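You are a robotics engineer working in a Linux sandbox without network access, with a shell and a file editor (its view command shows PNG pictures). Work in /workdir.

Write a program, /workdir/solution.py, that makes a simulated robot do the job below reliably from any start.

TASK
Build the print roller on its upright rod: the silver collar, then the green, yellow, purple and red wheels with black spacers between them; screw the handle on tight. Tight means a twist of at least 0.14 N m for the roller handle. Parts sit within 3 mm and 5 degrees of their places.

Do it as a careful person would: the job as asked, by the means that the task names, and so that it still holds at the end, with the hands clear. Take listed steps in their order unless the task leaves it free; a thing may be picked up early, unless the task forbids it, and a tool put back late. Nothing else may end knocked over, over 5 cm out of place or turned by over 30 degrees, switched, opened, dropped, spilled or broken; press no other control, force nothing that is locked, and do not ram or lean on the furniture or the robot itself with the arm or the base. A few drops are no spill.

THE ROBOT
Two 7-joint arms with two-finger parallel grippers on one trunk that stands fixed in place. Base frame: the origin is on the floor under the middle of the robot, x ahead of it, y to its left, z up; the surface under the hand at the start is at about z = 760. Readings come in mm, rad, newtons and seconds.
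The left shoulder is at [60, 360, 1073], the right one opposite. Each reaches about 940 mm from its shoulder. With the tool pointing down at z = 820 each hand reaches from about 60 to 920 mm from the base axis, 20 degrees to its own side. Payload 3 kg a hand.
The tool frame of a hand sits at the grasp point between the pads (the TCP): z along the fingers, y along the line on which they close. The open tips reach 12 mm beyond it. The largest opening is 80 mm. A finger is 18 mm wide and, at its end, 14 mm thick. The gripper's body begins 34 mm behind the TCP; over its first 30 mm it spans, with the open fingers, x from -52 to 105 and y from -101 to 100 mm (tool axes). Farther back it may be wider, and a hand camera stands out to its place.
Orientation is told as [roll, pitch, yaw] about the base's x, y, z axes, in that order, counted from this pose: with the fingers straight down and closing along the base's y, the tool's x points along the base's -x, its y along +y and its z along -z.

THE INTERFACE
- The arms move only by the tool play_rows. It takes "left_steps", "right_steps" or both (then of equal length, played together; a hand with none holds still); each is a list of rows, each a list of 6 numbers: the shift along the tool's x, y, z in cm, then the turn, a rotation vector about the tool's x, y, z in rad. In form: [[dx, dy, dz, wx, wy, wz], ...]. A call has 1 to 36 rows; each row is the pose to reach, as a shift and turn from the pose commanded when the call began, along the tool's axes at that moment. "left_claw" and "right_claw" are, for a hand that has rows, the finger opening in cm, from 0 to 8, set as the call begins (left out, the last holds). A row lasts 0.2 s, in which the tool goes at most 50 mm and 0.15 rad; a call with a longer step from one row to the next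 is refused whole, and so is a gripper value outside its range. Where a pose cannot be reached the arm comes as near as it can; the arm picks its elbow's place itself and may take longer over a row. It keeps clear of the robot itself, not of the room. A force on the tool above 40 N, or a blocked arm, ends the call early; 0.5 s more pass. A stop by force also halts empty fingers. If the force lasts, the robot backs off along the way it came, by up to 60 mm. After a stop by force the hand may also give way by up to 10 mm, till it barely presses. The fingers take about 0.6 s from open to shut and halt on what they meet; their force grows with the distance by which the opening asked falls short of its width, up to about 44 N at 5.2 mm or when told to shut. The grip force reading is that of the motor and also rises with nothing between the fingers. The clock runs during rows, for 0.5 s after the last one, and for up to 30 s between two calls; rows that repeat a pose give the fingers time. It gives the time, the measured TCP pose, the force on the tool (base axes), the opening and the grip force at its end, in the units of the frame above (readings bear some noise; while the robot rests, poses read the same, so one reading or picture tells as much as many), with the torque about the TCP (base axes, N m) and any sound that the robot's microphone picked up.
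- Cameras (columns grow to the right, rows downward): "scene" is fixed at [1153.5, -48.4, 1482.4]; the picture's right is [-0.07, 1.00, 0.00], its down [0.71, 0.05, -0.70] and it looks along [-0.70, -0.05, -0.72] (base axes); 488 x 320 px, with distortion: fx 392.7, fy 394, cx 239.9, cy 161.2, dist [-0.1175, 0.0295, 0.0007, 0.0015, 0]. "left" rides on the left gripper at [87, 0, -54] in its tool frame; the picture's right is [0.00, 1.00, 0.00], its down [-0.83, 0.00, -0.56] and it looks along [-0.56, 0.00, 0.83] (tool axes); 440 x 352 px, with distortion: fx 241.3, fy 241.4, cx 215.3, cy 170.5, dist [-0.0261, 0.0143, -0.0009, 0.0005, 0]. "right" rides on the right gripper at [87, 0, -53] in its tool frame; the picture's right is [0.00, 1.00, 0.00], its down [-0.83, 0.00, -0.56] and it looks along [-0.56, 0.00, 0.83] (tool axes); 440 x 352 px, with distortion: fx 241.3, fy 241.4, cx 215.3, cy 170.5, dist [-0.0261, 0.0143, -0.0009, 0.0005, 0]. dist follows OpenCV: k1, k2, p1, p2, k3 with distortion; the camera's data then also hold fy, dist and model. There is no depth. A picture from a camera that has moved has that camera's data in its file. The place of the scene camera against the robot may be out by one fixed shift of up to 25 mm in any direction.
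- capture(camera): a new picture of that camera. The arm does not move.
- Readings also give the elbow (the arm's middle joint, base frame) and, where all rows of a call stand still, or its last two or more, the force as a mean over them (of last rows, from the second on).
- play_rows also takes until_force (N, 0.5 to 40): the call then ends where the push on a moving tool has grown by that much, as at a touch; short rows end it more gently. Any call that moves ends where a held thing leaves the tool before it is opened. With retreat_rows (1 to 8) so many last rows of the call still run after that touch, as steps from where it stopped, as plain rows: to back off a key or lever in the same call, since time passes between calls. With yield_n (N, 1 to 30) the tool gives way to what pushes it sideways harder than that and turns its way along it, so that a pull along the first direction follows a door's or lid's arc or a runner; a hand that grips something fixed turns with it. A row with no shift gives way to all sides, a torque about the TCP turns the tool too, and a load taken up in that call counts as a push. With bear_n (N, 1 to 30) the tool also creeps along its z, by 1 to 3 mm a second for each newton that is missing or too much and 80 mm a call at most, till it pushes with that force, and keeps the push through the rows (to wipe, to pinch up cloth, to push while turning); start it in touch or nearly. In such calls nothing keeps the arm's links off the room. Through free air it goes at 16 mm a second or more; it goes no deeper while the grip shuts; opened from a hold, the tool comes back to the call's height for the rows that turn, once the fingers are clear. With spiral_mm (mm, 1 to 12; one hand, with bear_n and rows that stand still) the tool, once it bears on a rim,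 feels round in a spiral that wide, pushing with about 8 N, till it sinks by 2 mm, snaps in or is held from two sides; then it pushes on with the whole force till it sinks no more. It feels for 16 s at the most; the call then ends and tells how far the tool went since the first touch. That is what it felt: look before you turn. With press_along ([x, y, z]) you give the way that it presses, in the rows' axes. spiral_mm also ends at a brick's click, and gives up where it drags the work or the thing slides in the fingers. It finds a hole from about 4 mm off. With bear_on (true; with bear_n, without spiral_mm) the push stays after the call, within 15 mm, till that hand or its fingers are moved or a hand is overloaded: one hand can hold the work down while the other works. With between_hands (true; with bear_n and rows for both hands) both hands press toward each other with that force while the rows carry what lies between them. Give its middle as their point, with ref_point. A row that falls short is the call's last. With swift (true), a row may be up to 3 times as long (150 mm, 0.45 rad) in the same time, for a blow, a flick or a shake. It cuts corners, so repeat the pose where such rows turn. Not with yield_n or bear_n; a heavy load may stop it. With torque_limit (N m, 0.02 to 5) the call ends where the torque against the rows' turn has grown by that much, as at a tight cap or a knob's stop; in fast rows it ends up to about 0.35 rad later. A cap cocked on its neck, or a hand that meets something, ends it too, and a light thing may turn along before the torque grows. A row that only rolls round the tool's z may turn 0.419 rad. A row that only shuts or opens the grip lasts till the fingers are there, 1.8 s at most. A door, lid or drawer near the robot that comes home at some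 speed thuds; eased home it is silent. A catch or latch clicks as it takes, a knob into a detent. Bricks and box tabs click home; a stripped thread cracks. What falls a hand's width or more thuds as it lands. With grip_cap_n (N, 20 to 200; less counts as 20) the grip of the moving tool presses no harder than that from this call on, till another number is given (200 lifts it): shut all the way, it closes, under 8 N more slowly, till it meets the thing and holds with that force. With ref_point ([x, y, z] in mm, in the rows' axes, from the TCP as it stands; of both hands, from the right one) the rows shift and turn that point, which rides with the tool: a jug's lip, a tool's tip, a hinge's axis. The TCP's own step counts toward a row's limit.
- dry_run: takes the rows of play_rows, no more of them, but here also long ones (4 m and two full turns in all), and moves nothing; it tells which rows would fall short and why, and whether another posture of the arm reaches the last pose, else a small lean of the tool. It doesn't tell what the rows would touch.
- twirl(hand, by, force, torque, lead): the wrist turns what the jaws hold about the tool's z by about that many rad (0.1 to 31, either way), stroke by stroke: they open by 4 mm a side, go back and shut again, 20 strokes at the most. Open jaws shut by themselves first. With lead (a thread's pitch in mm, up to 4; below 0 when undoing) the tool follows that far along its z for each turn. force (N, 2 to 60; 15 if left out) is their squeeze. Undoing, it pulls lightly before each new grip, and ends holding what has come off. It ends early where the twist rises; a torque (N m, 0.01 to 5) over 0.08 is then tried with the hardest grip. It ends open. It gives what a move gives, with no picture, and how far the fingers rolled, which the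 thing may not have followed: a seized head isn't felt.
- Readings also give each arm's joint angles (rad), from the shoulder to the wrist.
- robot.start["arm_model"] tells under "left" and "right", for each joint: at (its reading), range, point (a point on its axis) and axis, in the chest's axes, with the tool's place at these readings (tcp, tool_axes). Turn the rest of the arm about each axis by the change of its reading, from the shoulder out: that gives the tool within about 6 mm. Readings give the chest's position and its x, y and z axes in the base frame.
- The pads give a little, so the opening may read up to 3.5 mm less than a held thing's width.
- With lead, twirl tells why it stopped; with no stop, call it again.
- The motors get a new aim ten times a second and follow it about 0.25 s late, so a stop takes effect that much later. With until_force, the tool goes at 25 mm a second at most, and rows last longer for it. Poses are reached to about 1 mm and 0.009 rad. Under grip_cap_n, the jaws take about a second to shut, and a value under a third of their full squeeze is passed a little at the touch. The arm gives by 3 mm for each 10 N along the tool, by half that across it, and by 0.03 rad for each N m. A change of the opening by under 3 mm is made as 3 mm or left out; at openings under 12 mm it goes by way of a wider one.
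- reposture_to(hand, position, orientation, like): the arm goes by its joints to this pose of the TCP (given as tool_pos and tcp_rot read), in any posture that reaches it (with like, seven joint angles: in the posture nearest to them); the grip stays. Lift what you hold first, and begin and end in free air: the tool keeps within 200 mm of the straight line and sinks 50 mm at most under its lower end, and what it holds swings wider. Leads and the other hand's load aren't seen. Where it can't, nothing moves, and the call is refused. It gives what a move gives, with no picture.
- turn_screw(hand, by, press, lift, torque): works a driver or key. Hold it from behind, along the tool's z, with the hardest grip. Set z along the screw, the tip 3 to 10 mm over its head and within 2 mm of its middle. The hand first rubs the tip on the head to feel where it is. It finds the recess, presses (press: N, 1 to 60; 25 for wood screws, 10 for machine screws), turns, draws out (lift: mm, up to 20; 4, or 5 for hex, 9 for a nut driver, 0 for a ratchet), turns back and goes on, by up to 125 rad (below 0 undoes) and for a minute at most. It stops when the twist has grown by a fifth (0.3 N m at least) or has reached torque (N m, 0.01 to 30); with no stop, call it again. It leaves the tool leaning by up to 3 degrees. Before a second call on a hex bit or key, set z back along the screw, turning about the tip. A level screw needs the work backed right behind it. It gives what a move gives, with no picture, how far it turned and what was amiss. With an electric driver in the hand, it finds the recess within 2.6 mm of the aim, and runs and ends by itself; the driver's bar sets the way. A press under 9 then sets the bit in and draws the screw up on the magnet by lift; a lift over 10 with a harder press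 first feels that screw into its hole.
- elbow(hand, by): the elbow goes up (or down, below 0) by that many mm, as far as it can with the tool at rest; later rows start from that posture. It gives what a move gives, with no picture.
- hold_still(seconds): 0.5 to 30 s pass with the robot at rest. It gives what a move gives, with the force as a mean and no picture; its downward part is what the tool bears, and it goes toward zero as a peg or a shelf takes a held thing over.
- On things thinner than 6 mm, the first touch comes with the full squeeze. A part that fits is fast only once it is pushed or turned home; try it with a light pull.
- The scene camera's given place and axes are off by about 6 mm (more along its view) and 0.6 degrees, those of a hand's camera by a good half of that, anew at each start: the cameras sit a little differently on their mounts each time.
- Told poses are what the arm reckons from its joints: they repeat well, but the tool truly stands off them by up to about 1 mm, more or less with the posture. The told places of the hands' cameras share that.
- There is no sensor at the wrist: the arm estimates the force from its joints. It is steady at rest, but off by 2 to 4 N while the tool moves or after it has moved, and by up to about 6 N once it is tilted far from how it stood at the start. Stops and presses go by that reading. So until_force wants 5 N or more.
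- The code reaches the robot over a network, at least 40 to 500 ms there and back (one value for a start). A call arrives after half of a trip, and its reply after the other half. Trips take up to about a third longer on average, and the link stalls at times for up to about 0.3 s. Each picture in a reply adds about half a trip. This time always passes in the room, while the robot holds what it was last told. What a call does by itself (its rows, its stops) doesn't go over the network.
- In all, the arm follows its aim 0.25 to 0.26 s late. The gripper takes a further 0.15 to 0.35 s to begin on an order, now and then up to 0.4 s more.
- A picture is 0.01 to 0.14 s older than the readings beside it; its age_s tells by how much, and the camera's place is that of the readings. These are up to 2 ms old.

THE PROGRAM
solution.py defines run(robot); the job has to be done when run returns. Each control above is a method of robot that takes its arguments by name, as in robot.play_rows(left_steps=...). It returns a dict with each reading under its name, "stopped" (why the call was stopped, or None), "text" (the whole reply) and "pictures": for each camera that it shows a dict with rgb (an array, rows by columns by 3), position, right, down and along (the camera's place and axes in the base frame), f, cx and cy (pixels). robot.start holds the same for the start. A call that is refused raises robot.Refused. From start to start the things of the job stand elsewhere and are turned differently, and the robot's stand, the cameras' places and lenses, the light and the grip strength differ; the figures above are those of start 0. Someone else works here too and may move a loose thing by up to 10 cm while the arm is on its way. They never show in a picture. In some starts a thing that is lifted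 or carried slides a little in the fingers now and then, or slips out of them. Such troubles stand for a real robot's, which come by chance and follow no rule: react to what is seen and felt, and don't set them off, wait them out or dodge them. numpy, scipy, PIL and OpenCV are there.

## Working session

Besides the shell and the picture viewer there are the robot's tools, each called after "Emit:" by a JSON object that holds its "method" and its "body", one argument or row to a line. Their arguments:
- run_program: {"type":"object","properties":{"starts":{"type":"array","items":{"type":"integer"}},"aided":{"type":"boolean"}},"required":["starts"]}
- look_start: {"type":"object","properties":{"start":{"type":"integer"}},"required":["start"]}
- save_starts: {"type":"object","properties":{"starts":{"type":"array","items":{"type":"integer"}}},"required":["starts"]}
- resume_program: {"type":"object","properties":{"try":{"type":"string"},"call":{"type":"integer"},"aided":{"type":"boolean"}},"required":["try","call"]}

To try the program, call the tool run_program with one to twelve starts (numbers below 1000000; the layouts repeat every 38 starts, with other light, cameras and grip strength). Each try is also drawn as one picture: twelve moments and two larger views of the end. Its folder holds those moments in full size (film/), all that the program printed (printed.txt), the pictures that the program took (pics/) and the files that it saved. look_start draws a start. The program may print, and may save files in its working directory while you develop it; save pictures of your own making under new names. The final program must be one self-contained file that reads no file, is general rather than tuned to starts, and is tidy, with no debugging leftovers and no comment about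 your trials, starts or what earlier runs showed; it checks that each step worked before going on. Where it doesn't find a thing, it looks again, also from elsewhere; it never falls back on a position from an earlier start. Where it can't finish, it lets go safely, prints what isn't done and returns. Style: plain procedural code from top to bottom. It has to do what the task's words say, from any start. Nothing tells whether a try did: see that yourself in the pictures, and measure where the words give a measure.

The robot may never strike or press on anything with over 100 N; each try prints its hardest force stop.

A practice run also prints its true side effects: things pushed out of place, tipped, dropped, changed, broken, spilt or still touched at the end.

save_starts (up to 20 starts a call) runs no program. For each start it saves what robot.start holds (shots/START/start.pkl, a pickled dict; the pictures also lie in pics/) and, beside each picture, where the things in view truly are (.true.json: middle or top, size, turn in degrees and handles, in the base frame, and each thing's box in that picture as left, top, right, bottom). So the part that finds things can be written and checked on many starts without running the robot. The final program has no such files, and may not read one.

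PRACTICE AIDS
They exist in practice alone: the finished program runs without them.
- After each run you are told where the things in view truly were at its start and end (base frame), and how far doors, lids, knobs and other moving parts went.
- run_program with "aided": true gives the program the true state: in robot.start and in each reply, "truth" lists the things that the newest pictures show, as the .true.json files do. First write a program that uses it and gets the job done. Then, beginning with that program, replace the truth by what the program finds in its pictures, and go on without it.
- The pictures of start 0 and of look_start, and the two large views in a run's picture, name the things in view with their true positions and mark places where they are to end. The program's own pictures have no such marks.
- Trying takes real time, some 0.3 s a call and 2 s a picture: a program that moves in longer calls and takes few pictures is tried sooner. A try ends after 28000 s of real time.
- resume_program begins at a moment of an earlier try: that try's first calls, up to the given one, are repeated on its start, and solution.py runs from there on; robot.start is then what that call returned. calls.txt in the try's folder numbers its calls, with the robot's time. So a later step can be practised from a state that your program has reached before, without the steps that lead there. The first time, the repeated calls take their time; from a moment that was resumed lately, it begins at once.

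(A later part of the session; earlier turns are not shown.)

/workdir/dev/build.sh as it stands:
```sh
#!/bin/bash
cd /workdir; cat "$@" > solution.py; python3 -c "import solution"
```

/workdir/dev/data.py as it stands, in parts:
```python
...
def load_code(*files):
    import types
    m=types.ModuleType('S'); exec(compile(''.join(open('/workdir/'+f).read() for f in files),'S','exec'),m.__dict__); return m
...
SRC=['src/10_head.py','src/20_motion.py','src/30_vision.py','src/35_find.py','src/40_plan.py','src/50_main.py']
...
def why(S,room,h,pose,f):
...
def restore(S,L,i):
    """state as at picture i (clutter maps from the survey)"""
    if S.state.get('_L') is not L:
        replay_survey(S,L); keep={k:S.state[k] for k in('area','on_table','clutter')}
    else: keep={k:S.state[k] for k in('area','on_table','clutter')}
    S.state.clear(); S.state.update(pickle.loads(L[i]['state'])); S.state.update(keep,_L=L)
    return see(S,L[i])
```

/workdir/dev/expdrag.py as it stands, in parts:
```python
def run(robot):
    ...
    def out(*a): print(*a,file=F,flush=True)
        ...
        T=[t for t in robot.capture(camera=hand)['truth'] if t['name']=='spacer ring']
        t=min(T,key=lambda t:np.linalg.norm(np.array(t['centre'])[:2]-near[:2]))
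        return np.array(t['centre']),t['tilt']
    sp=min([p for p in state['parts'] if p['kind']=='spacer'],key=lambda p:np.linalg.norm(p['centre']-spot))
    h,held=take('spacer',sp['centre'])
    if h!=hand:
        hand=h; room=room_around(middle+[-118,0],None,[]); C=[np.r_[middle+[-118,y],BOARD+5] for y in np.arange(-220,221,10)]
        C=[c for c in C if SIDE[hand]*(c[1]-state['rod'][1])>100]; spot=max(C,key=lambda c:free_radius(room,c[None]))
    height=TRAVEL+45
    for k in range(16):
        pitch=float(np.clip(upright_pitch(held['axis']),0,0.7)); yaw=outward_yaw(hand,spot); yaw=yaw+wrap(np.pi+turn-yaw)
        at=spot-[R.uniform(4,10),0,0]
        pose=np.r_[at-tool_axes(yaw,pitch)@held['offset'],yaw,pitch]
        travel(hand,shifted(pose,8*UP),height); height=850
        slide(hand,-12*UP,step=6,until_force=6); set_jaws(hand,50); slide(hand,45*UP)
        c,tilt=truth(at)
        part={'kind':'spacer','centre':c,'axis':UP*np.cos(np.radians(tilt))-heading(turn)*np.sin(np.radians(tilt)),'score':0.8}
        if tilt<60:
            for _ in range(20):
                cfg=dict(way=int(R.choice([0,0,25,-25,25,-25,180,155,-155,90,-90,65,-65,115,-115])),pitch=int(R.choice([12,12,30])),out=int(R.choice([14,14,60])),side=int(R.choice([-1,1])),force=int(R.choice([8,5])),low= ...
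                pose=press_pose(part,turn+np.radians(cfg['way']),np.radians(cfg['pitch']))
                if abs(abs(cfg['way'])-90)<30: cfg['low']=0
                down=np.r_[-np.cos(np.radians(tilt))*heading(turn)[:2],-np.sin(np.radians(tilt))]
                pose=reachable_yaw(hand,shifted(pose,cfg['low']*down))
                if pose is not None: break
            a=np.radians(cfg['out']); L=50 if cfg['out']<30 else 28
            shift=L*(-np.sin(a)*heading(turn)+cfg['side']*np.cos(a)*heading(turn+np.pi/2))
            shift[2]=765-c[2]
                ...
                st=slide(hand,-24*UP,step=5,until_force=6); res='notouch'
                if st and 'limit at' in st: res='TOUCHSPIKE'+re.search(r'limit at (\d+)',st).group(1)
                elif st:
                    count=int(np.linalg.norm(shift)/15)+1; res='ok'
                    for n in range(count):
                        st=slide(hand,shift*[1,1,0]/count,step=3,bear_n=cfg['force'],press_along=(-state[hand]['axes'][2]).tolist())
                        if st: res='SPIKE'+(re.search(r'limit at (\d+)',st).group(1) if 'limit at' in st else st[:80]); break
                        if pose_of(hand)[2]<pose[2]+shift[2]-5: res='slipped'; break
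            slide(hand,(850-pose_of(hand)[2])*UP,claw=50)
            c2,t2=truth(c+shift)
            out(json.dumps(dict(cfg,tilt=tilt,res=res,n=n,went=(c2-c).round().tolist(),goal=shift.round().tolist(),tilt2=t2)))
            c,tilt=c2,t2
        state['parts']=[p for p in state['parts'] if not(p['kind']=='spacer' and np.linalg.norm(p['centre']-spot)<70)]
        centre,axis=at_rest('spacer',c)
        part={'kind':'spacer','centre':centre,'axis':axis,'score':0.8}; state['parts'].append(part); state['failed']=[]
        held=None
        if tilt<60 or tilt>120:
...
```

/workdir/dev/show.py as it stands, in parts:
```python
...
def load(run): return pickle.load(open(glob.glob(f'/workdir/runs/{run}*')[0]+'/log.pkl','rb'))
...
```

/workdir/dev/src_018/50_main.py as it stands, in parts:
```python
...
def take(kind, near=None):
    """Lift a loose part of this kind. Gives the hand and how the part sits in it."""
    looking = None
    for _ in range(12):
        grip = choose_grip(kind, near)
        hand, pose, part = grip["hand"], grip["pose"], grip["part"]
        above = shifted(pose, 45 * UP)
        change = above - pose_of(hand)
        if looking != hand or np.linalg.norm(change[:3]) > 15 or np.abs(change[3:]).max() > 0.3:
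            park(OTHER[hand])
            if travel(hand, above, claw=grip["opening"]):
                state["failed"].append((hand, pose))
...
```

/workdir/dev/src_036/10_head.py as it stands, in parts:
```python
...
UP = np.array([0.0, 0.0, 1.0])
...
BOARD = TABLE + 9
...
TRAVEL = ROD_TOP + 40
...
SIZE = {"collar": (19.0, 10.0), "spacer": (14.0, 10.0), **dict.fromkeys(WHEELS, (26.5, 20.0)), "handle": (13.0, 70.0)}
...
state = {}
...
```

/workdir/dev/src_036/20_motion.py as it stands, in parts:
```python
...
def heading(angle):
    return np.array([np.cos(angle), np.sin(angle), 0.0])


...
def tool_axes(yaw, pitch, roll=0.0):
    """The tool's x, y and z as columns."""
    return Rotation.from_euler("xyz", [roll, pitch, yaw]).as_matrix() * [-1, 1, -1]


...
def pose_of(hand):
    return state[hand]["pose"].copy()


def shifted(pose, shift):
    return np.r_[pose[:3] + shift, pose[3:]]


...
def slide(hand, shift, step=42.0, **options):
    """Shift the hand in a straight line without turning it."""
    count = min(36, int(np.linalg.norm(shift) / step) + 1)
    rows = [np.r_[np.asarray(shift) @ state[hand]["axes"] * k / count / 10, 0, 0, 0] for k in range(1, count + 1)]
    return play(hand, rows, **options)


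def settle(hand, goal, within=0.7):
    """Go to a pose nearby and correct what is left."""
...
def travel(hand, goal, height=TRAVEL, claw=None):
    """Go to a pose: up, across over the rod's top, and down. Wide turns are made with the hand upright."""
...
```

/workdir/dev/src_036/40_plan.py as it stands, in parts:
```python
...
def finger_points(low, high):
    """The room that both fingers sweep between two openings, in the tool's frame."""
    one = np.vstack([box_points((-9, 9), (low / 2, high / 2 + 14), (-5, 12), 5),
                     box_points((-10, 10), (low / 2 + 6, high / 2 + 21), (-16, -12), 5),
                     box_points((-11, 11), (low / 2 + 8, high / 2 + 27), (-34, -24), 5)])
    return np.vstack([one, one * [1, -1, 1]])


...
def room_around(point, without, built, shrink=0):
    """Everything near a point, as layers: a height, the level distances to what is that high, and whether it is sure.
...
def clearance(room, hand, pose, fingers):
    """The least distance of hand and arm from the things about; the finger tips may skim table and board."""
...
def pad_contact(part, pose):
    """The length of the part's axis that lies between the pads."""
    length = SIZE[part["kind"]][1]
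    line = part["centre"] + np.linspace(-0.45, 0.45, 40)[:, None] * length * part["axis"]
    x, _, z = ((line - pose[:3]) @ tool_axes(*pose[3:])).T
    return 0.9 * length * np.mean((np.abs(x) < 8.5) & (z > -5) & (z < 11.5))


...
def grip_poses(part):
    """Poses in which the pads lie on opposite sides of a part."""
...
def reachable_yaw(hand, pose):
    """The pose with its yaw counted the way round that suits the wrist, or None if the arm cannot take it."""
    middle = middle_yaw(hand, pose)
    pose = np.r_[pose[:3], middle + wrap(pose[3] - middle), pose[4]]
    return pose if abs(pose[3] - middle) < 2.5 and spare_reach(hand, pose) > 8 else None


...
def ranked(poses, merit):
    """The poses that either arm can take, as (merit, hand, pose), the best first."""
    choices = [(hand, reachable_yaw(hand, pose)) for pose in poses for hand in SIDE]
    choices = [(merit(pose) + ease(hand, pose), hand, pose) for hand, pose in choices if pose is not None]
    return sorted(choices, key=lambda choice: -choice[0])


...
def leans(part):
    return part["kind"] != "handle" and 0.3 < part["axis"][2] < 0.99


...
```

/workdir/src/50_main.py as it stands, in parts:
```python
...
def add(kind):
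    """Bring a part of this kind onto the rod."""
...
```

Emit:
{"method": "run_program", "body": {
  "starts": [30,35,37,90,52,47],
  "aided": true
}}

```text
start 30: the program ran to its end; ended at 611 s after 293 calls; force stops 0; side effects: none; picture: runs/037_start30/film.png
truly, at the start (base frame, mm): collar middle [574.0, -185.0, 774.0], turned 143.0 degrees; print wheel middle [645.0, -200.0, 779.0], turned -90.0 degrees; spacer ring middle [489.0, -47.0, 774.0], turned -67.0 degrees; print wheel middle [640.0, 200.0, 779.0], turned -90.0 degrees; spacer ring middle [452.0, 190.0, 772.0], turned 157.0 degrees; print wheel middle [645.0, -110.0, 779.0], turned -90.0 degrees; spacer ring middle [525.0, 195.0, 774.0], turned 1.0 degrees; print wheel middle [663.0, 81.0, 779.0], turned -112.0 degrees; roller handle middle [570.0, -43.0, 784.0], turned -174.0 degrees; bottle cap middle [770.0, 200.0, 766.0], turned -90.0 degrees; roller rod middle [645.0, 0.0, 870.0], turned -90.0 degrees; blank drawing sheet middle [795.0, 385.0, 760.0], its own corners [[714.0, 485.0, 760.0], [729.0, 275.0, 760.0], [876.0, 285.0, 760.0], [861.0, 495.0, 760.0]], 100% lying open; roller work board middle [575.0, 0.0, 782.0], turned -90.0 degrees; paint jar lid middle [840.0, 215.0, 765.0], turned -70.0 degrees; wide flat paintbrush middle [763.0, -120.0, 794.0], turned 65.0 degrees; paint jar lid middle [915.0, 185.0, 794.0], turned -80.0 degrees
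truly, at the end (base frame, mm): print wheel middle [646.0, 0.0, 859.0], turned -52.0 degrees; print wheel middle [646.0, 0.0, 889.0], turned -139.0 degrees; spacer ring middle [646.0, 0.0, 934.0], turned -68.0 degrees; print wheel middle [646.0, 0.0, 919.0], turned -132.0 degrees; print wheel middle [645.0, 0.0, 949.0], turned -68.0 degrees; roller handle middle [645.0, 0.0, 995.0], turned -145.0 degrees; sponge middle [780.0, -560.0, 776.0]
truly, parts that move: pen drawer slides from 0 (shut) to 320 (open) mm: 0 at the start, 0 to 0 on the way, 0 at the end
Done: the roller is built and its handle is tightened to about 0.42 N m.
real 2857 s, cpu 66 s, 51 pictures

start 35: the program ran to its end; ended at 769 s after 283 calls; force stops 0; side effects: none; picture: runs/037_start35/film.png
truly, at the start (base frame, mm): collar middle [529.0, -81.0, 774.0], turned -69.0 degrees; print wheel middle [595.0, -100.0, 779.0], turned -90.0 degrees; spacer ring middle [436.0, 287.0, 774.0], turned 36.0 degrees; print wheel middle [580.0, 286.0, 779.0], turned -4.0 degrees; spacer ring middle [472.0, -15.0, 774.0], turned 5.0 degrees; print wheel middle [595.0, -10.0, 779.0], turned -90.0 degrees; spacer ring middle [539.0, 370.0, 774.0], turned 120.0 degrees; print wheel middle [596.0, 176.0, 779.0], turned -2.0 degrees; roller handle middle [478.0, 46.0, 784.0], turned -92.0 degrees; wide flat paintbrush middle [713.0, -20.0, 794.0], turned 65.0 degrees; roller rod middle [595.0, 100.0, 870.0], turned -90.0 degrees; mixing cup middle [732.0, 14.0, 775.0], turned -90.0 degrees; spare mixing cup middle [760.0, -205.0, 775.0], turned -50.0 degrees; violet paint jar middle [755.0, 83.0, 779.0], turned -98.0 degrees; round paintbrush middle [772.0, -300.0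, 771.0], turned 0.0 degrees; roller work board middle [525.0, 100.0, 782.0], turned -90.0 degrees
truly, at the end (base frame, mm): print wheel middle [595.0, 100.0, 859.0], turned -77.0 degrees; print wheel middle [595.0, 100.0, 889.0], turned -62.0 degrees; print wheel middle [595.0, 101.0, 919.0], turned 105.0 degrees; print wheel middle [595.0, 101.0, 949.0], turned 33.0 degrees; roller handle middle [595.0, 100.0, 995.0], turned -150.0 degrees; sponge middle [730.0, -460.0, 776.0]; blank drawing sheet middle [745.0, 485.0, 760.0], its own corners [[664.0, 585.0, 760.0], [679.0, 375.0, 760.0], [826.0, 385.0, 760.0], [811.0, 595.0, 760.0]], 100% lying open; bottle cap middle [720.0, 300.0, 766.0], turned -90.0 degrees; fine liner brush middle [771.0, -340.0, 770.0], turned 0.0 degrees
Done: the roller is built and its handle is tightened to about 0.31 N m.
real 3413 s, cpu 74 s, 50 pictures

start 37: the program ran to its end; ended at 693 s after 292 calls; force stops 0; side effects: none; picture: runs/037_start37/film.png
truly, at the start (base frame, mm): collar middle [608.0, -249.0, 774.0], turned 10.0 degrees; print wheel middle [695.0, -250.0, 779.0], turned -90.0 degrees; spacer ring middle [509.0, 77.0, 774.0], turned 1.0 degrees; print wheel middle [683.0, 213.0, 779.0], turned -161.0 degrees; spacer ring middle [536.0, -275.0, 774.0], turned -112.0 degrees; print wheel middle [695.0, -160.0, 779.0], turned -90.0 degrees; spacer ring middle [566.0, 10.0, 774.0], turned 158.0 degrees; print wheel middle [685.0, 60.0, 779.0], turned -90.0 degrees; roller handle middle [539.0, -198.0, 784.0], turned -125.0 degrees; roller rod middle [695.0, -50.0, 870.0], turned -90.0 degrees; roller work board middle [625.0, -50.0, 782.0], turned -90.0 degrees
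truly, at the end (base frame, mm): print wheel middle [695.0, -50.0, 859.0], turned -127.0 degrees; print wheel middle [695.0, -50.0, 889.0], turned 137.0 degrees; print wheel middle [695.0, -50.0, 919.0], turned 97.0 degrees; print wheel middle [695.0, -50.0, 949.0], turned -123.0 degrees; roller handle middle [695.0, -49.0, 995.0], turned -157.0 degrees
Done: the roller is built and its handle is tightened to about 0.36 N m.
real 3029 s, cpu 67 s, 51 pictures

start 90: the program ran to its end; ended at 738 s after 328 calls; force stops 1, the hardest at 51 N; side effects: none; picture: runs/037_start90/film.png
truly, at the start (base frame, mm): collar middle [585.0, -145.0, 774.0], turned -90.0 degrees; print wheel middle [695.0, -150.0, 779.0], turned -90.0 degrees; spacer ring middle [561.0, -41.0, 774.0], turned -103.0 degrees; print wheel middle [690.0, 250.0, 779.0], turned -90.0 degrees; spacer ring middle [527.0, 93.0, 774.0], turned 176.0 degrees; print wheel middle [713.0, -51.0, 779.0], turned -89.0 degrees; spacer ring middle [747.0, 104.0, 772.0], turned 88.0 degrees; print wheel middle [685.0, 160.0, 779.0], turned -90.0 degrees; roller handle middle [576.0, 13.0, 784.0], turned -145.0 degrees; roller rod middle [695.0, 50.0, 870.0], turned -90.0 degrees; roller work board middle [625.0, 50.0, 782.0], turned -90.0 degrees
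truly, at the end (base frame, mm): print wheel middle [695.0, 50.0, 859.0], turned -84.0 degrees; print wheel middle [695.0, 50.0, 889.0], turned -147.0 degrees; print wheel middle [695.0, 50.0, 919.0], turned -107.0 degrees; print wheel middle [695.0, 51.0, 949.0], turned -83.0 degrees; roller handle middle [695.0, 50.0, 995.0], turned -122.0 degrees
Done: the roller is built and its handle is tightened to about 0.47 N m.
real 3371 s, cpu 94 s, 56 pictures

start 52: the program ran to its end; ended at 792 s after 317 calls; force stops 0; side effects: none; picture: runs/037_start52/film.png
truly, at the start (base frame, mm): collar middle [585.0, -145.0, 774.0], turned -90.0 degrees; print wheel middle [695.0, -150.0, 779.0], turned -90.0 degrees; spacer ring middle [561.0, -41.0, 774.0], turned -103.0 degrees; print wheel middle [690.0, 250.0, 779.0], turned -90.0 degrees; spacer ring middle [527.0, 93.0, 774.0], turned 176.0 degrees; print wheel middle [713.0, -51.0, 779.0], turned -89.0 degrees; spacer ring middle [747.0, 104.0, 772.0], turned 88.0 degrees; print wheel middle [685.0, 160.0, 779.0], turned -90.0 degrees; roller handle middle [576.0, 13.0, 784.0], turned -145.0 degrees; spare mixing cup middle [860.0, -255.0, 775.0], turned -50.0 degrees; wide flat paintbrush middle [813.0, -70.0, 794.0], turned 65.0 degrees; round paintbrush middle [872.0, -350.0, 771.0], turned 0.0 degrees; roller rod middle [695.0, 50.0, 870.0], turned -90.0 degrees; fine liner brush middle [871.0, -390.0, 770.0], turned 0.0 degrees
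truly, at the end (base frame, mm): print wheel middle [695.0, 50.0, 859.0], turned -103.0 degrees; print wheel middle [695.0, 50.0, 889.0], turned -133.0 degrees; print wheel middle [695.0, 50.0, 919.0], turned -124.0 degrees; print wheel middle [695.0, 50.0, 949.0], turned -101.0 degrees; roller handle middle [695.0, 50.0, 995.0], turned -133.0 degrees
Done: the roller is built and its handle is tightened to about 0.51 N m.
real 3492 s, cpu 98 s, 57 pictures

start 47: the program ran to its end; ended at 824 s after 337 calls; force stops 0; side effects: none; picture: runs/037_start47/film.png
truly, at the start (base frame, mm): collar middle [573.0, -148.0, 774.0], turned -169.0 degrees; print wheel middle [645.0, -150.0, 779.0], turned -90.0 degrees; spacer ring middle [535.0, 149.0, 774.0], turned 22.0 degrees; print wheel middle [640.0, 250.0, 779.0], turned -90.0 degrees; spacer ring middle [645.0, -228.0, 774.0], turned 31.0 degrees; print wheel middle [645.0, -60.0, 779.0], turned -90.0 degrees; spacer ring middle [699.0, 48.0, 771.0], turned 150.0 degrees; print wheel middle [616.0, 139.0, 779.0], turned 34.0 degrees; roller handle middle [518.0, -200.0, 784.0], turned 77.0 degrees; roller rod middle [645.0, 50.0, 870.0], turned -90.0 degrees; bottle cap middle [770.0, 250.0, 766.0], turned -90.0 degrees; roller work board middle [575.0, 50.0, 782.0], turned -90.0 degrees; paint jar lid middle [840.0, 265.0, 765.0], turned -70.0 degrees; blank drawing sheet middle [795.0, 435.0, 760.0], its own corners [[714.0, 534.0, 760.0], [729.0, 325.0, 760.0], [876.0, 335.0, 760.0], [862.0, 545.0, 760.0]], 100% lying open; paint jar lid middle [915.0, 235.0, 794.0], turned -80.0 degrees; white paint jar middle [915.0, 235.0, 779.0], turned -80.0 degrees
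truly, at the end (base frame, mm): print wheel middle [645.0, 50.0, 859.0], turned -79.0 degrees; print wheel middle [645.0, 50.0, 889.0], turned -105.0 degrees; print wheel middle [645.0, 50.0, 919.0], turned -96.0 degrees; print wheel middle [645.0, 50.0, 949.0], turned 43.0 degrees; roller handle middle [645.0, 50.0, 995.0], turned 92.0 degrees; sponge middle [780.0, -510.0, 776.0]; blank drawing sheet middle [795.0, 435.0, 760.0], its own corners [[714.0, 534.0, 760.0], [729.0, 325.0, 760.0], [876.0, 335.0, 760.0], [862.0, 545.0, 760.0]], 100% lying open
Done: the roller is built and its handle is tightened to about 0.50 N m.
real 3479 s, cpu 134 s, 60 pictures
```

```bash
cd /workdir; cp dev/final_036.py solution.py; for s in 90 52 47; do echo "== $s"; grep "^DRAG\|<drag<" runs/037_start$s/dbg.txt | grep -v "set_jaws\|settle" | sed 's/Tz [-0-9. ]*gap/gap/; s/STOP stopped in//; s/the force on the tool//; s/slide<drag<take//' | cut -c1-150 | head -14; done; for s in 30 35 37; do echo "== $s"; grep "pinch<" runs/037_start$s/dbg.txt | grep STOP | cut -c1-220;  done; grep -A8 "^GRIP green" runs/037_start30/dbg.txt | sed 's/Tz [-0-9. ]*gap/gap/' | cut -c1-170 | grep -v PARTS | head -24
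```

```text
== 90
DRAG to [792.4, 128.9, 765.0] spacer left [762.3, 100.76, 790.98, 1.33, 0.52] clear 13.9 score 0.72 [0.57, -0.0, 0.82] err [1.2, 1.4, -0.0] tilt 38
DRAG to [804.4, 159.6, 765.0] spacer left [760.71, 97.36, 790.83, 1.33, 0.38] clear 6.0 score 0.77 [0.64, -0.01, 0.77] err [-0.2, 0.1, 0.5] tilt 38
  #28 t90 l  [760.8, 97.7, 790.3] [-0.0, 0.39, 1.32] F [-1.1, -1.8, 2.4] gap 0.0  row 5 (left hand):  changed by as much as was asked; the commanded p
  #29 t92 l  [771.3, 107.5, 785.2] [-0.0, 0.39, 1.32] F [-1.3, -2.4, 3.5] gap 0.0  
  #30 t95 l  [780.5, 116.7, 777.7] [-0.0, 0.39, 1.32] F [-0.3, -3.3, 3.3] gap 0.0  
DRAG to [804.4, 159.6, 765.0] spacer left [760.71, 97.36, 790.83, 1.33, 0.38] clear 6.0 score 0.77 [0.64, -0.01, 0.77] err [-0.2, 0.1, 0.5] tilt 38
DRAG to [795.2, 127.7, 765.0] spacer left [764.62, 99.83, 790.12, 1.33, 0.52] clear 14.3 score 0.78 [0.47, 0.05, 0.88] err [-0.9, -0.8, 0.8] tilt 26
  #36 t111 l  [764.9, 100.0, 788.6] [0.0, 0.52, 1.33] F [-0.9, -2.3, 2.3] gap 0.0  row 5 (left hand):  changed by as much as was asked; the commanded 
  #37 t114 l  [776.0, 105.7, 787.4] [0.0, 0.53, 1.33] F [-2.7, -5.0, 6.9] gap 0.0  
  #38 t116 l  [787.1, 112.0, 776.0] [0.0, 0.52, 1.33] F [-1.2, -2.4, 2.2] gap 0.0  
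DRAG to [795.2, 127.7, 765.0] spacer left [764.62, 99.83, 790.12, 1.33, 0.52] clear 14.3 score 0.78 [0.47, 0.05, 0.88] err [-0.9, -0.8, 0.8] tilt 26
DRAG to [796.8, 163.8, 765.0] spacer left [769.58, 89.79, 789.1, 1.33, 0.52] clear 3.9 score 0.79 [0.32, -0.01, 0.95] err [-0.2, 0.5, 0.5] tilt 20
  #44 t132 l  [769.7, 90.0, 787.1] [0.0, 0.52, 1.32] F [-1.2, -1.0, 2.2] gap 0.0  row 5 (left hand):  changed by as much as was asked; the commanded p
  #45 t135 l  [776.2, 100.5, 785.0] [0.0, 0.52, 1.32] F [-0.7, -0.8, 1.8] gap 6.3  row 9 (left hand):  passed its limit at 51 N (the readings are from
== 52
DRAG to [805.4, 159.1, 765.0] spacer left [760.98, 96.72, 790.08, 1.33, 0.38] clear 4.6 score 0.68 [0.48, -0.04, 0.88] err [0.9, -0.4, -0.8] tilt 38
DRAG to [804.4, 158.7, 765.0] spacer left [760.15, 96.65, 789.98, 1.33, 0.38] clear 4.8 score 0.77 [0.52, 0.02, 0.85] err [-0.2, -0.8, -0.8] tilt 38
  #28 t94 l  [761.2, 96.9, 790.2] [0.0, 0.38, 1.33] F [1.3, 2.5, 0.7] gap 0.0  row 5 (left hand):  changed by as much as was asked; the commanded pose
  #29 t96 l  [770.4, 106.1, 784.2] [0.0, 0.38, 1.33] F [-0.1, -0.4, 2.4] gap 0.0  
  #30 t99 l  [779.7, 115.3, 775.3] [-0.0, 0.38, 1.32] F [-3.2, 0.5, 6.9] gap 0.0  
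DRAG to [804.4, 158.7, 765.0] spacer left [760.15, 96.65, 789.98, 1.33, 0.38] clear 4.8 score 0.77 [0.52, 0.02, 0.85] err [-0.2, -0.8, -0.8] tilt 38
DRAG to [811.9, 162.6, 765.0] spacer left [753.96, 105.3, 802.59, 1.33, 0.52] clear 4.0 score 0.69 [0.99, 0.13, 0.0] err [-0.6, -1.0, -0.3] tilt 90
DRAG to [811.4, 162.6, 765.0] spacer left [752.38, 103.41, 802.2, 1.19, 0.38] clear 7.8 score 0.74 [1.0, 0.09, 0.0] err [-1.2, -1.0, -0.3] tilt 90
  #38 t124 l  [753.4, 103.2, 802.1] [0.0, 0.38, 1.18] F [0.1, 0.3, -0.8] gap 0.0  row 5 (left hand):  changed by as much as was asked; the commanded p
  #39 t126 l  [764.2, 114.1, 802.1] [-0.0, 0.38, 1.18] F [0.8, 1.9, 8.7] gap 0.0  
  #40 t128 l  [773.6, 123.2, 798.0] [-0.0, 0.38, 1.18] F [1.7, 2.0, 3.2] gap 0.0  
  #41 t130 l  [781.6, 131.9, 783.1] [-0.0, 0.38, 1.18] F [-1.0, 0.5, -1.1] gap 0.0  
DRAG to [811.4, 162.6, 765.0] spacer left [752.38, 103.41, 802.2, 1.19, 0.38] clear 7.8 score 0.74 [1.0, 0.09, 0.0] err [-1.2, -1.0, -0.3] tilt 90
== 47
DRAG to [737.1, 116.5, 765.0] spacer left [710.99, 43.54, 790.34, 1.19, 0.7] clear 3.6 score 0.71 [0.5, 0.01, 0.87] err [-1.9, -0.8, 0.0] tilt 31
DRAG to [738.0, 117.5, 765.0] spacer left [712.52, 44.5, 791.63, 1.19, 0.7] clear 3.8 score 0.70 [0.63, 0.0, 0.78] err [-1.0, 0.2, 1.8] tilt 31
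  #28 t104 l  [713.7, 45.4, 788.1] [0.0, 0.7, 1.18] F [-2.1, 0.7, -0.1] gap 0.0  row 5 (left hand):  changed by as much as was asked; the commanded po
  #29 t106 l  [718.5, 51.8, 787.9] [-0.0, 0.71, 1.18] F [-6.6, -6.2, 8.6] gap 0.0  
  #30 t109 l  [724.9, 63.7, 788.1] [0.0, 0.71, 1.18] F [-7.4, -5.9, 8.9] gap 0.0  
  #31 t112 l  [731.7, 75.4, 788.1] [0.0, 0.71, 1.18] F [-6.5, -6.2, 9.3] gap 0.0  
  #32 t114 l  [738.5, 87.0, 788.3] [0.0, 0.71, 1.18] F [-6.0, -4.9, 8.1] gap 0.0  
  #33 t117 l  [747.1, 100.7, 776.2] [-0.01, 0.7, 1.18] F [-4.3, -2.3, 8.4] gap 0.0  
DRAG to [738.0, 117.5, 765.0] spacer left [709.44, 39.43, 791.55, 0.91, 0.52] clear 3.6 score 0.70 [0.63, 0.0, 0.78] err [-1.0, 0.2, 1.8] tilt 31
DRAG to [710.1, 163.9, 765.0] spacer left [712.19, 82.27, 784.87, 1.19, 0.52] clear 3.3 score 0.77 [0.0, 0.0, 1.0] err [-0.1, -0.1, -0.0] tilt 0
DRAG to [710.3, 163.8, 765.0] spacer left [712.38, 82.23, 784.88, 1.19, 0.52] clear 3.3 score 0.83 [0.0, 0.0, 1.0] err [0.0, -0.1, -0.0] tilt 0
  #41 t151 l  [712.9, 83.6, 785.3] [-0.0, 0.52, 1.18] F [-2.4, 0.8, 0.7] gap 0.0  row 5 (left hand):  changed by as much as was asked; the commanded p
  #42 t153 l  [713.4, 93.9, 785.2] [-0.0, 0.52, 1.18] F [-3.1, -4.6, 6.8] gap 0.0  
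  #43 t154 l  [712.9, 107.6, 785.1] [-0.01, 0.52, 1.18] F [-2.6, -2.9, 8.2] gap 0.0  
== 30
== 35
== 37
GRIP green right [644.83, -200.44, 785.2, 3.56, 0.75] clear 11.2 score 0.81 [0.0, 0.0, 1.0] err [-0.2, -0.4, 0.1] tilt 0
  #39 t92 r hover_over<take<add [645.3, -200.5, 830.6] [-0.0, 0.75, -2.72] F [-2.7, -1.4, 5.2] gap 72.8  
 #40 pic11 right hover_over<take<add
GRIP green right [645.16, -200.44, 785.11, 3.56, 0.75] clear 12.4 score 0.78 [0.0, 0.0, 1.0] err [0.2, -0.4, -0.2] tilt 0
  #41 t95 r settle<pinch<take [644.8, -200.7, 810.0] [-0.0, 0.75, -2.73] F [-1.8, -0.2, 4.8] gap 72.8  
  #42 t95 r slide<pinch<take [645.6, -201.1, 807.5] [-0.0, 0.75, -2.73] F [-2.4, -2.0, 3.9] gap 72.8  
  #43 t96 r slide<take<add [645.4, -201.4, 829.4] [-0.0, 0.75, -2.73] F [-1.7, -0.2, 0.8] gap 72.8  
GRIP green right [645.16, -200.44, 784.86, 3.28, 0.75] clear 9.8 score 0.78 [0.0, 0.0, 1.0] err [0.2, -0.4, -0.2] tilt 0
  #44 t100 r hover_over<take<add [645.0, -199.5, 830.2] [0.0, 0.75, -3.0] F [-3.1, -2.3, 3.1] gap 72.8  
 #45 pic12 right hover_over<take<add
GRIP green right [644.36, -200.27, 784.93, 3.28, 0.75] clear 9.6 score 0.78 [0.0, 0.0, 1.0] err [-0.6, -0.3, -0.2] tilt 0
  #46 t102 r settle<pinch<take [644.9, -200.5, 810.7] [0.0, 0.75, -3.0] F [-3.0, -1.9, 4.1] gap 72.8  
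  #47 t103 r slide<pinch<take [644.8, -200.4, 810.7] [0.0, 0.75, -3.0] F [-2.9, -1.8, 4.3] gap 72.8  
  #48 t104 r slide<take<add [644.8, -200.7, 829.2] [0.0, 0.75, -3.0] F [-2.0, -1.3, 3.1] gap 72.8  
GRIP green right [644.36, -200.27, 785.09, 2.3, 0.52] clear 14.4 score 0.78 [0.0, 0.0, 1.0] err [-0.6, -0.3, -0.2] tilt 0
  #49 t109 r hover_over<take<add [644.7, -200.3, 831.1] [0.0, 0.52, 2.3] F [-0.9, -2.1, 0.9] gap 72.8  
  #50 t113 r park<make_ready<hover_over [480.2, -450.5, 1081.6] [-0.0, 0.53, 2.69] F [0.1, 1.0, -0.6] gap 72.8  
  #51 t119 r straighten<park<make_ready [479.9, -449.8, 1082.5] [0.0, 0.52, 2.69] F [-0.5, -1.3, 0.5] gap 72.8  
  #52 t122 r hover_over<take<add [645.0, -200.1, 829.8] [-0.0, 0.53, 2.3] F [-1.8, -1.9, 2.6] gap 72.8  
 #53 pic13 right hover_over<take<add
GRIP green right [644.72, -200.03, 785.18, 2.3, 0.52] clear 15.1 score 0.80 [0.0, 0.0, 1.0] err [-0.3, -0.0, 0.1] tilt 0
  #54 t124 r settle<pinch<take [644.6, -200.1, 810.8] [0.0, 0.52, 2.31] F [-2.2, 0.0, 1.8] gap 72.8  
  #55 t126 r slide<pinch<take [644.8, -200.3, 784.3] [0.0, 0.52, 2.31] F [-0.9, -1.7, 4.4] gap 72.8  
  #56 t127 r set_jaws<pinch<take [644.6, -200.3, 784.3] [0.0, 0.52, 2.31] F [-1.2, -1.6, 3.7] gap 52.2  
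```

```bash
cd /workdir; cat > /tmp/t3.py <<'E'
import sys,time; sys.path.insert(0,'/workdir/dev')
from data import *
S=load_code(*SRC)
for run,st in(('037',90),('037',47)):
    L=pickle.load(open(f'/workdir/runs/{run}_start{st}/log.pkl','rb'))
    restore(S,L,8); rod=S.state['rod']; S.state['failed']=[]
    for p in S.state['parts']:
        if S.leans(p) and p['kind']=='spacer':
            print(st,p['centre'].round(1),p['axis'].round(2))
            for shrink in(0,12):
                room=S.room_around(p['centre'],p,[],shrink); out=[]
                for m,h,pose in S.ranked([q for q in S.grip_poses(p) if S.pad_contact(p,q)>3.5],lambda q:0):
                    f=S.finger_points(28,38); out.append((round(float(S.clearance(room,h,pose,f)),1),h[0],pose.round(1)[:3].tolist(),np.degrees(pose[3:]).round().tolist(),h,pose))
                out.sort(key=lambda o:-o[0]); seen=set(); n=0
                for o in out:
                    k=(o[1],o[3][1],round(o[3][0]/90))
                    if k not in seen and n<6: seen.add(k); n+=1; print('  ',shrink,*o[:4],why(S,room,o[4],o[5],f))
E
python3 /tmp/t3.py; python3 - <<'E'
import pickle
L=pickle.load(open('/workdir/runs/037_start30/log.pkl','rb'))
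for i in(11,12,13): print(L[i]['read']['right_joint angles'])
st=pickle.loads(L[0]['state']); print(st['arms']['right']['range'])
E
```

```text
90 [746.8 104.1 772.5] [ 0.64 -0.01  0.77]
   0 -1.0 l [742.8, 104.1, 778.4] [-180.0, 43.0] (-1, 'f', 769, [-9, 14, 7])
   0 -1.0 l [743.1, 105.7, 778.4] [-204.0, 30.0] (-1, 'f', 769, [-9, 14, 7])
   0 -1.0 r [742.8, 104.1, 778.4] [180.0, 43.0] (-1, 'f', 769, [-9, 14, 7])
   0 -1.0 r [743.1, 105.7, 778.4] [156.0, 30.0] (-1, 'f', 769, [-9, 14, 7])
   0 -8.5 l [750.7, 104.9, 783.8] [12.0, -12.0] (-8, 'a', 974, 4)
   0 -9.0 l [743.1, 105.7, 778.1] [-204.0, 24.0] (-9, 'a', 974, 1)
   12 -1.0 l [742.8, 104.1, 778.4] [-180.0, 43.0] (-1, 'f', 769, [-9, 14, 7])
   12 -1.0 l [743.1, 105.7, 778.4] [-204.0, 30.0] (-1, 'f', 769, [-9, 14, 7])
   12 -1.0 r [742.8, 104.1, 778.4] [180.0, 43.0] (-1, 'f', 769, [-9, 14, 7])
   12 -1.0 r [743.1, 105.7, 778.4] [156.0, 30.0] (-1, 'f', 769, [-9, 14, 7])
   12 -8.5 l [750.7, 104.9, 783.8] [12.0, -12.0] (-8, 'a', 974, 4)
   12 -9.0 l [743.1, 105.7, 778.1] [-204.0, 24.0] (-9, 'a', 974, 1)
47 [698.   48.2 772.8] [0.63 0.   0.78]
   0 -1.0 l [698.0, 48.2, 784.8] [4.0, 24.0] (-1, 'b', 974, [79, 3, -48])
   0 -1.0 l [694.2, 46.8, 778.6] [20.0, 30.0] (-1, 'f', 769, [-9, 14, 7])
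   0 -2.1 l [698.0, 48.2, 784.8] [-180.0, -23.0] (-2, 'a', 974, 35)
   0 -11.8 l [694.1, 47.1, 778.7] [-164.0, 43.0] (-12, 'a', 974, 2)
   0 -11.8 r [694.1, 47.1, 778.7] [196.0, 43.0] (-12, 'a', 974, 2)
   0 -19.0 l [701.9, 47.4, 784.1] [-12.0, 15.0] (-19, 'a', 974, 22)
   12 -1.0 l [698.0, 48.2, 784.8] [4.0, 24.0] (-1, 'b', 974, [79, 3, -48])
   12 -1.0 l [694.2, 46.8, 778.6] [20.0, 30.0] (-1, 'f', 769, [-9, 14, 7])
   12 -2.1 l [698.0, 48.2, 784.8] [-180.0, -23.0] (-2, 'a', 974, 35)
   12 -11.8 l [694.1, 47.1, 778.7] [-164.0, 43.0] (-12, 'a', 974, 2)
   12 -11.8 r [694.1, 47.1, 778.7] [196.0, 43.0] (-12, 'a', 974, 2)
   12 -19.0 l [701.9, 47.4, 784.1] [-12.0, 15.0] (-19, 'a', 974, 22)
[-0.002, 0.625, 0.208, 2.339, -0.166, -0.539, -3.269]
[0.627, 0.646, -0.353, 2.342, -0.035, -0.548, -2.827]
[0.152, 0.527, 0.182, 2.046, -1.107, 0.641, -1.068]
[[-2.86234, 2.86234], [-1.72788, 1.72788], [-2.86234, 2.86234], [0.10472, 3.03687], [-2.86234, 2.86234], [-0.57596, 3.12414], [-3.64774, 2.07694]]
```

```bash
cd /workdir; cat > dev/push.py <<'E'

def nudge_pose(part, way, yaw, pitch, finger):
    points, side = finger @ tool_axes(yaw, pitch).T, np.cross(UP, way)
    height = points[:, 2] - points[:, 2].min()
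    tip = points[height < 6] @ side
    front = way * (points[height < 14] @ way).max() + side * (tip.max() + tip.min()) / 2 + UP * points[:, 2].min()
    return np.r_[np.r_[part["centre"][:2], BOARD + 2.5] - (SIZE[part["kind"]][0] + 3) * way - front, yaw, pitch]
E
cat > /tmp/t1.py <<'E'
import sys,time; sys.path.insert(0,'/workdir/dev')
from data import *
S=load_code(*SRC,'dev/push.py')
for run,st,i in(('037',90,8),('037',47,8),('029',60,7),('030',95,7)):
    L=pickle.load(open(f'/workdir/runs/{run}_start{st}/log.pkl','rb'))
    restore(S,L,i); rod=S.state['rod']; S.state['failed']=[]
    for p in S.state['parts']:
        if p['kind']=='spacer' and S.leans(p) and p['centre'][0]>rod[0]:
            room=S.room_around(p['centre'],p,S.state['built'],5)
            print(st,'rod',rod.round(),'part',p['centre'].round())
            slope=np.arctan2(p['axis'][1],p['axis'][0])
            for skew in(0,30,-30,55,-55,70,-70):
                way=S.heading(slope+np.radians(skew)); out=[]; D=3+16/np.cos(np.radians(skew))
                for op,k,finger in [(0,0,S.finger_points(0,0))]+[(50,k,f) for k,f in enumerate(np.split(S.finger_points(50,50),2))]:
                    f=S.finger_points(op,op)
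                    for m,h,P in S.ranked([S.nudge_pose(p,way,y,q,finger) for y in S.YAWS for q in np.radians([0,12,22,30,40,50])],lambda q:0):
                        c=S.clearance(room,h,P,f)
                        if c>1:
                            c=min(c,S.clearance(room,h,S.shifted(P,45*S.UP),f),S.clearance(room,h,S.shifted(P,D*way),f))
                            if c>1: out.append((round(float(c),1),h[0],op,k,round(np.degrees(P[3])),round(np.degrees(P[4]))))
                out.sort(key=lambda o:-o[0]); print('  skew',skew,len(out),out[:5],flush=True)
E
python3 /tmp/t1.py
```

```text
90 rod [695.  49. 972.] part [747. 104. 772.]
  skew 0 19 [(12.0, 'l', 50, 0, 76, 30), (8.8, 'l', 50, 0, 76, 40), (5.2, 'l', 50, 0, 68, 40), (5.0, 'l', 50, 0, 68, 30), (4.9, 'l', 0, 0, 44, 40)]
  skew 30 0 []
  skew -30 22 [(8.8, 'l', 50, 0, 68, 40), (8.4, 'l', 50, 0, 76, 30), (7.9, 'l', 50, 0, 68, 30), (7.8, 'l', 50, 0, 68, 22), (7.6, 'l', 0, 0, 28, 30)]
  skew 55 0 []
  skew -55 31 [(10.0, 'l', 50, 0, 68, 40), (9.4, 'l', 50, 0, 76, 30), (8.8, 'l', 50, 0, 76, 40), (7.9, 'l', 50, 0, 68, 22), (7.9, 'l', 50, 0, 68, 30)]
  skew 70 2 [(1.8, 'l', 50, 0, 68, 30), (1.2, 'l', 50, 0, 60, 30)]
  skew -70 27 [(7.0, 'l', 0, 0, 76, 40), (6.8, 'l', 0, 0, 76, 30), (5.2, 'l', 0, 0, 68, 40), (5.0, 'l', 0, 0, 68, 30), (4.8, 'l', 50, 0, 76, 30)]
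47 rod [645.  50. 972.] part [698.  48. 773.]
  skew 0 0 []
  skew 30 0 []
  skew -30 0 []
  skew 55 0 []
  skew -55 0 []
  skew 70 0 []
  skew -70 0 []
60 rod [645.  -0. 972.] part [697. -51. 773.]
  skew 0 5 [(2.6, 'r', 0, 0, -4, 30), (2.2, 'r', 50, 1, -60, 30), (2.2, 'r', 50, 1, -68, 30), (1.8, 'r', 0, 0, -12, 30), (1.2, 'r', 0, 0, -44, 40)]
  skew 30 10 [(3.9, 'l', 0, 0, -124, 30), (3.9, 'l', 0, 0, -116, 30), (3.3, 'l', 0, 0, -100, 22), (3.0, 'l', 0, 0, -108, 30), (2.7, 'r', 0, 0, -28, 30)]
  skew -30 0 []
  skew 55 9 [(2.8, 'l', 0, 0, -116, 30), (2.7, 'r', 50, 0, 4, 30), (2.7, 'r', 50, 1, -44, 30), (2.0, 'r', 50, 0, 12, 30), (1.9, 'r', 50, 0, -4, 22)]
  skew -55 0 []
  skew 70 12 [(2.8, 'r', 0, 0, -68, 30), (2.7, 'r', 0, 0, -60, 30), (2.7, 'r', 0, 0, -4, 30), (2.7, 'r', 50, 0, -4, 30), (2.7, 'r', 50, 0, 4, 30)]
  skew -70 0 []
95 rod [695. -51. 972.] part [750.  42. 771.]
  skew 0 43 [(6.2, 'l', 50, 0, -204, 0), (5.9, 'l', 50, 0, 60, 22), (5.4, 'l', 50, 0, -188, 0), (5.4, 'l', 50, 0, -196, 0), (5.4, 'l', 50, 1, -20, 0)]
  skew 30 51 [(8.8, 'l', 0, 0, 36, 22), (8.6, 'l', 50, 0, 68, 30), (8.4, 'l', 50, 0, 68, 22), (7.4, 'l', 0, 0, -68, 0), (7.4, 'r', 0, 0, 132, 22)]
  skew -30 55 [(8.6, 'l', 50, 0, 60, 30), (8.4, 'l', 50, 0, 68, 40), (8.2, 'l', 50, 0, 68, 22), (7.8, 'l', 50, 0, 60, 22), (7.8, 'l', 50, 0, 68, 50)]
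  skew 55 35 [(15.1, 'l', 50, 0, 68, 22), (14.8, 'l', 50, 0, 68, 30), (10.0, 'l', 0, 0, 60, 40), (9.8, 'r', 0, 0, 108, 22), (8.8, 'l', 0, 0, 68, 40)]
  skew -55 116 [(15.0, 'l', 50, 0, -156, 0), (15.0, 'l', 50, 1, 28, 0), (14.8, 'l', 50, 1, 12, 0), (14.6, 'l', 50, 1, 12, 12), (14.4, 'l', 50, 0, -164, 0)]
  skew 70 30 [(13.0, 'l', 50, 0, -172, 0), (9.6, 'l', 50, 1, 12, 0), (9.0, 'l', 50, 1, 4, 0), (8.2, 'l', 0, 0, 60, 40), (7.0, 'l', 0, 0, 68, 30)]
  skew -70 43 [(17.2, 'l', 50, 0, 68, 22), (15.8, 'l', 50, 1, 20, 22), (15.4, 'l', 50, 0, 60, 22), (13.0, 'l', 0, 0, 52, 22), (12.6, 'l', 50, 0, 68, 30)]
```

```bash
cd /workdir; python3 - <<'E'
s=open('dev/expdrag.py').read()
a=s.index("            for _ in range(20):\n"); b=s.index("            slide(hand,(850-pose_of(hand)[2])*UP,claw=50)")
new='''            for _ in range(30):
                cfg=dict(skew=int(R.choice([0,0,0,30,-30])),way=int(R.choice([104,-104,112,-112,76,-76,90,-90])),pitch=int(R.choice([22,30,40])),D=int(R.choice([20,28])),step=float(R.choice([1.5,3])))
                way=heading(turn+np.pi+np.radians(cfg['skew'])); yaw=turn+np.radians(cfg['way']); pt=np.radians(cfg['pitch'])
                finger=np.split(finger_points(50,50),2)[int(tool_axes(yaw,pt)[:,1]@way>0)]
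                pose=reachable_yaw(hand,nudge_pose(part,way,yaw,pt,finger))
                if pose is not None and clearance(room_around(c,None,[]) if 0 else room0,hand,pose,finger_points(50,50))>2: break
            else: out('no pose'); break
            shift=cfg['D']*way; res='none'; n=0
            if not travel(hand,shifted(pose,25*UP),860,claw=50) and settle(hand,shifted(pose,25*UP),1.0):
                st=slide(hand,pose[:3]-pose_of(hand)[:3],step=12,until_force=7); res='down:'+str(st)[:90]
                if np.linalg.norm(pose[:3]-pose_of(hand)[:3])<3:
                    st=slide(hand,shift,step=cfg['step'],until_force=8); res='ok' if not st else st[30:90]
'''
s=s[:a]+new+s[b:]
s=s.replace("    height=TRAVEL+45\n","    height=TRAVEL+45; room0=room_around(spot,None,[])\n").replace("range(16)","range(12)")
open('dev/expnudge.py','w').write(s)
E
dev/build.sh src/*.py dev/push.py dev/expnudge.py
```

```text
(no output)
```

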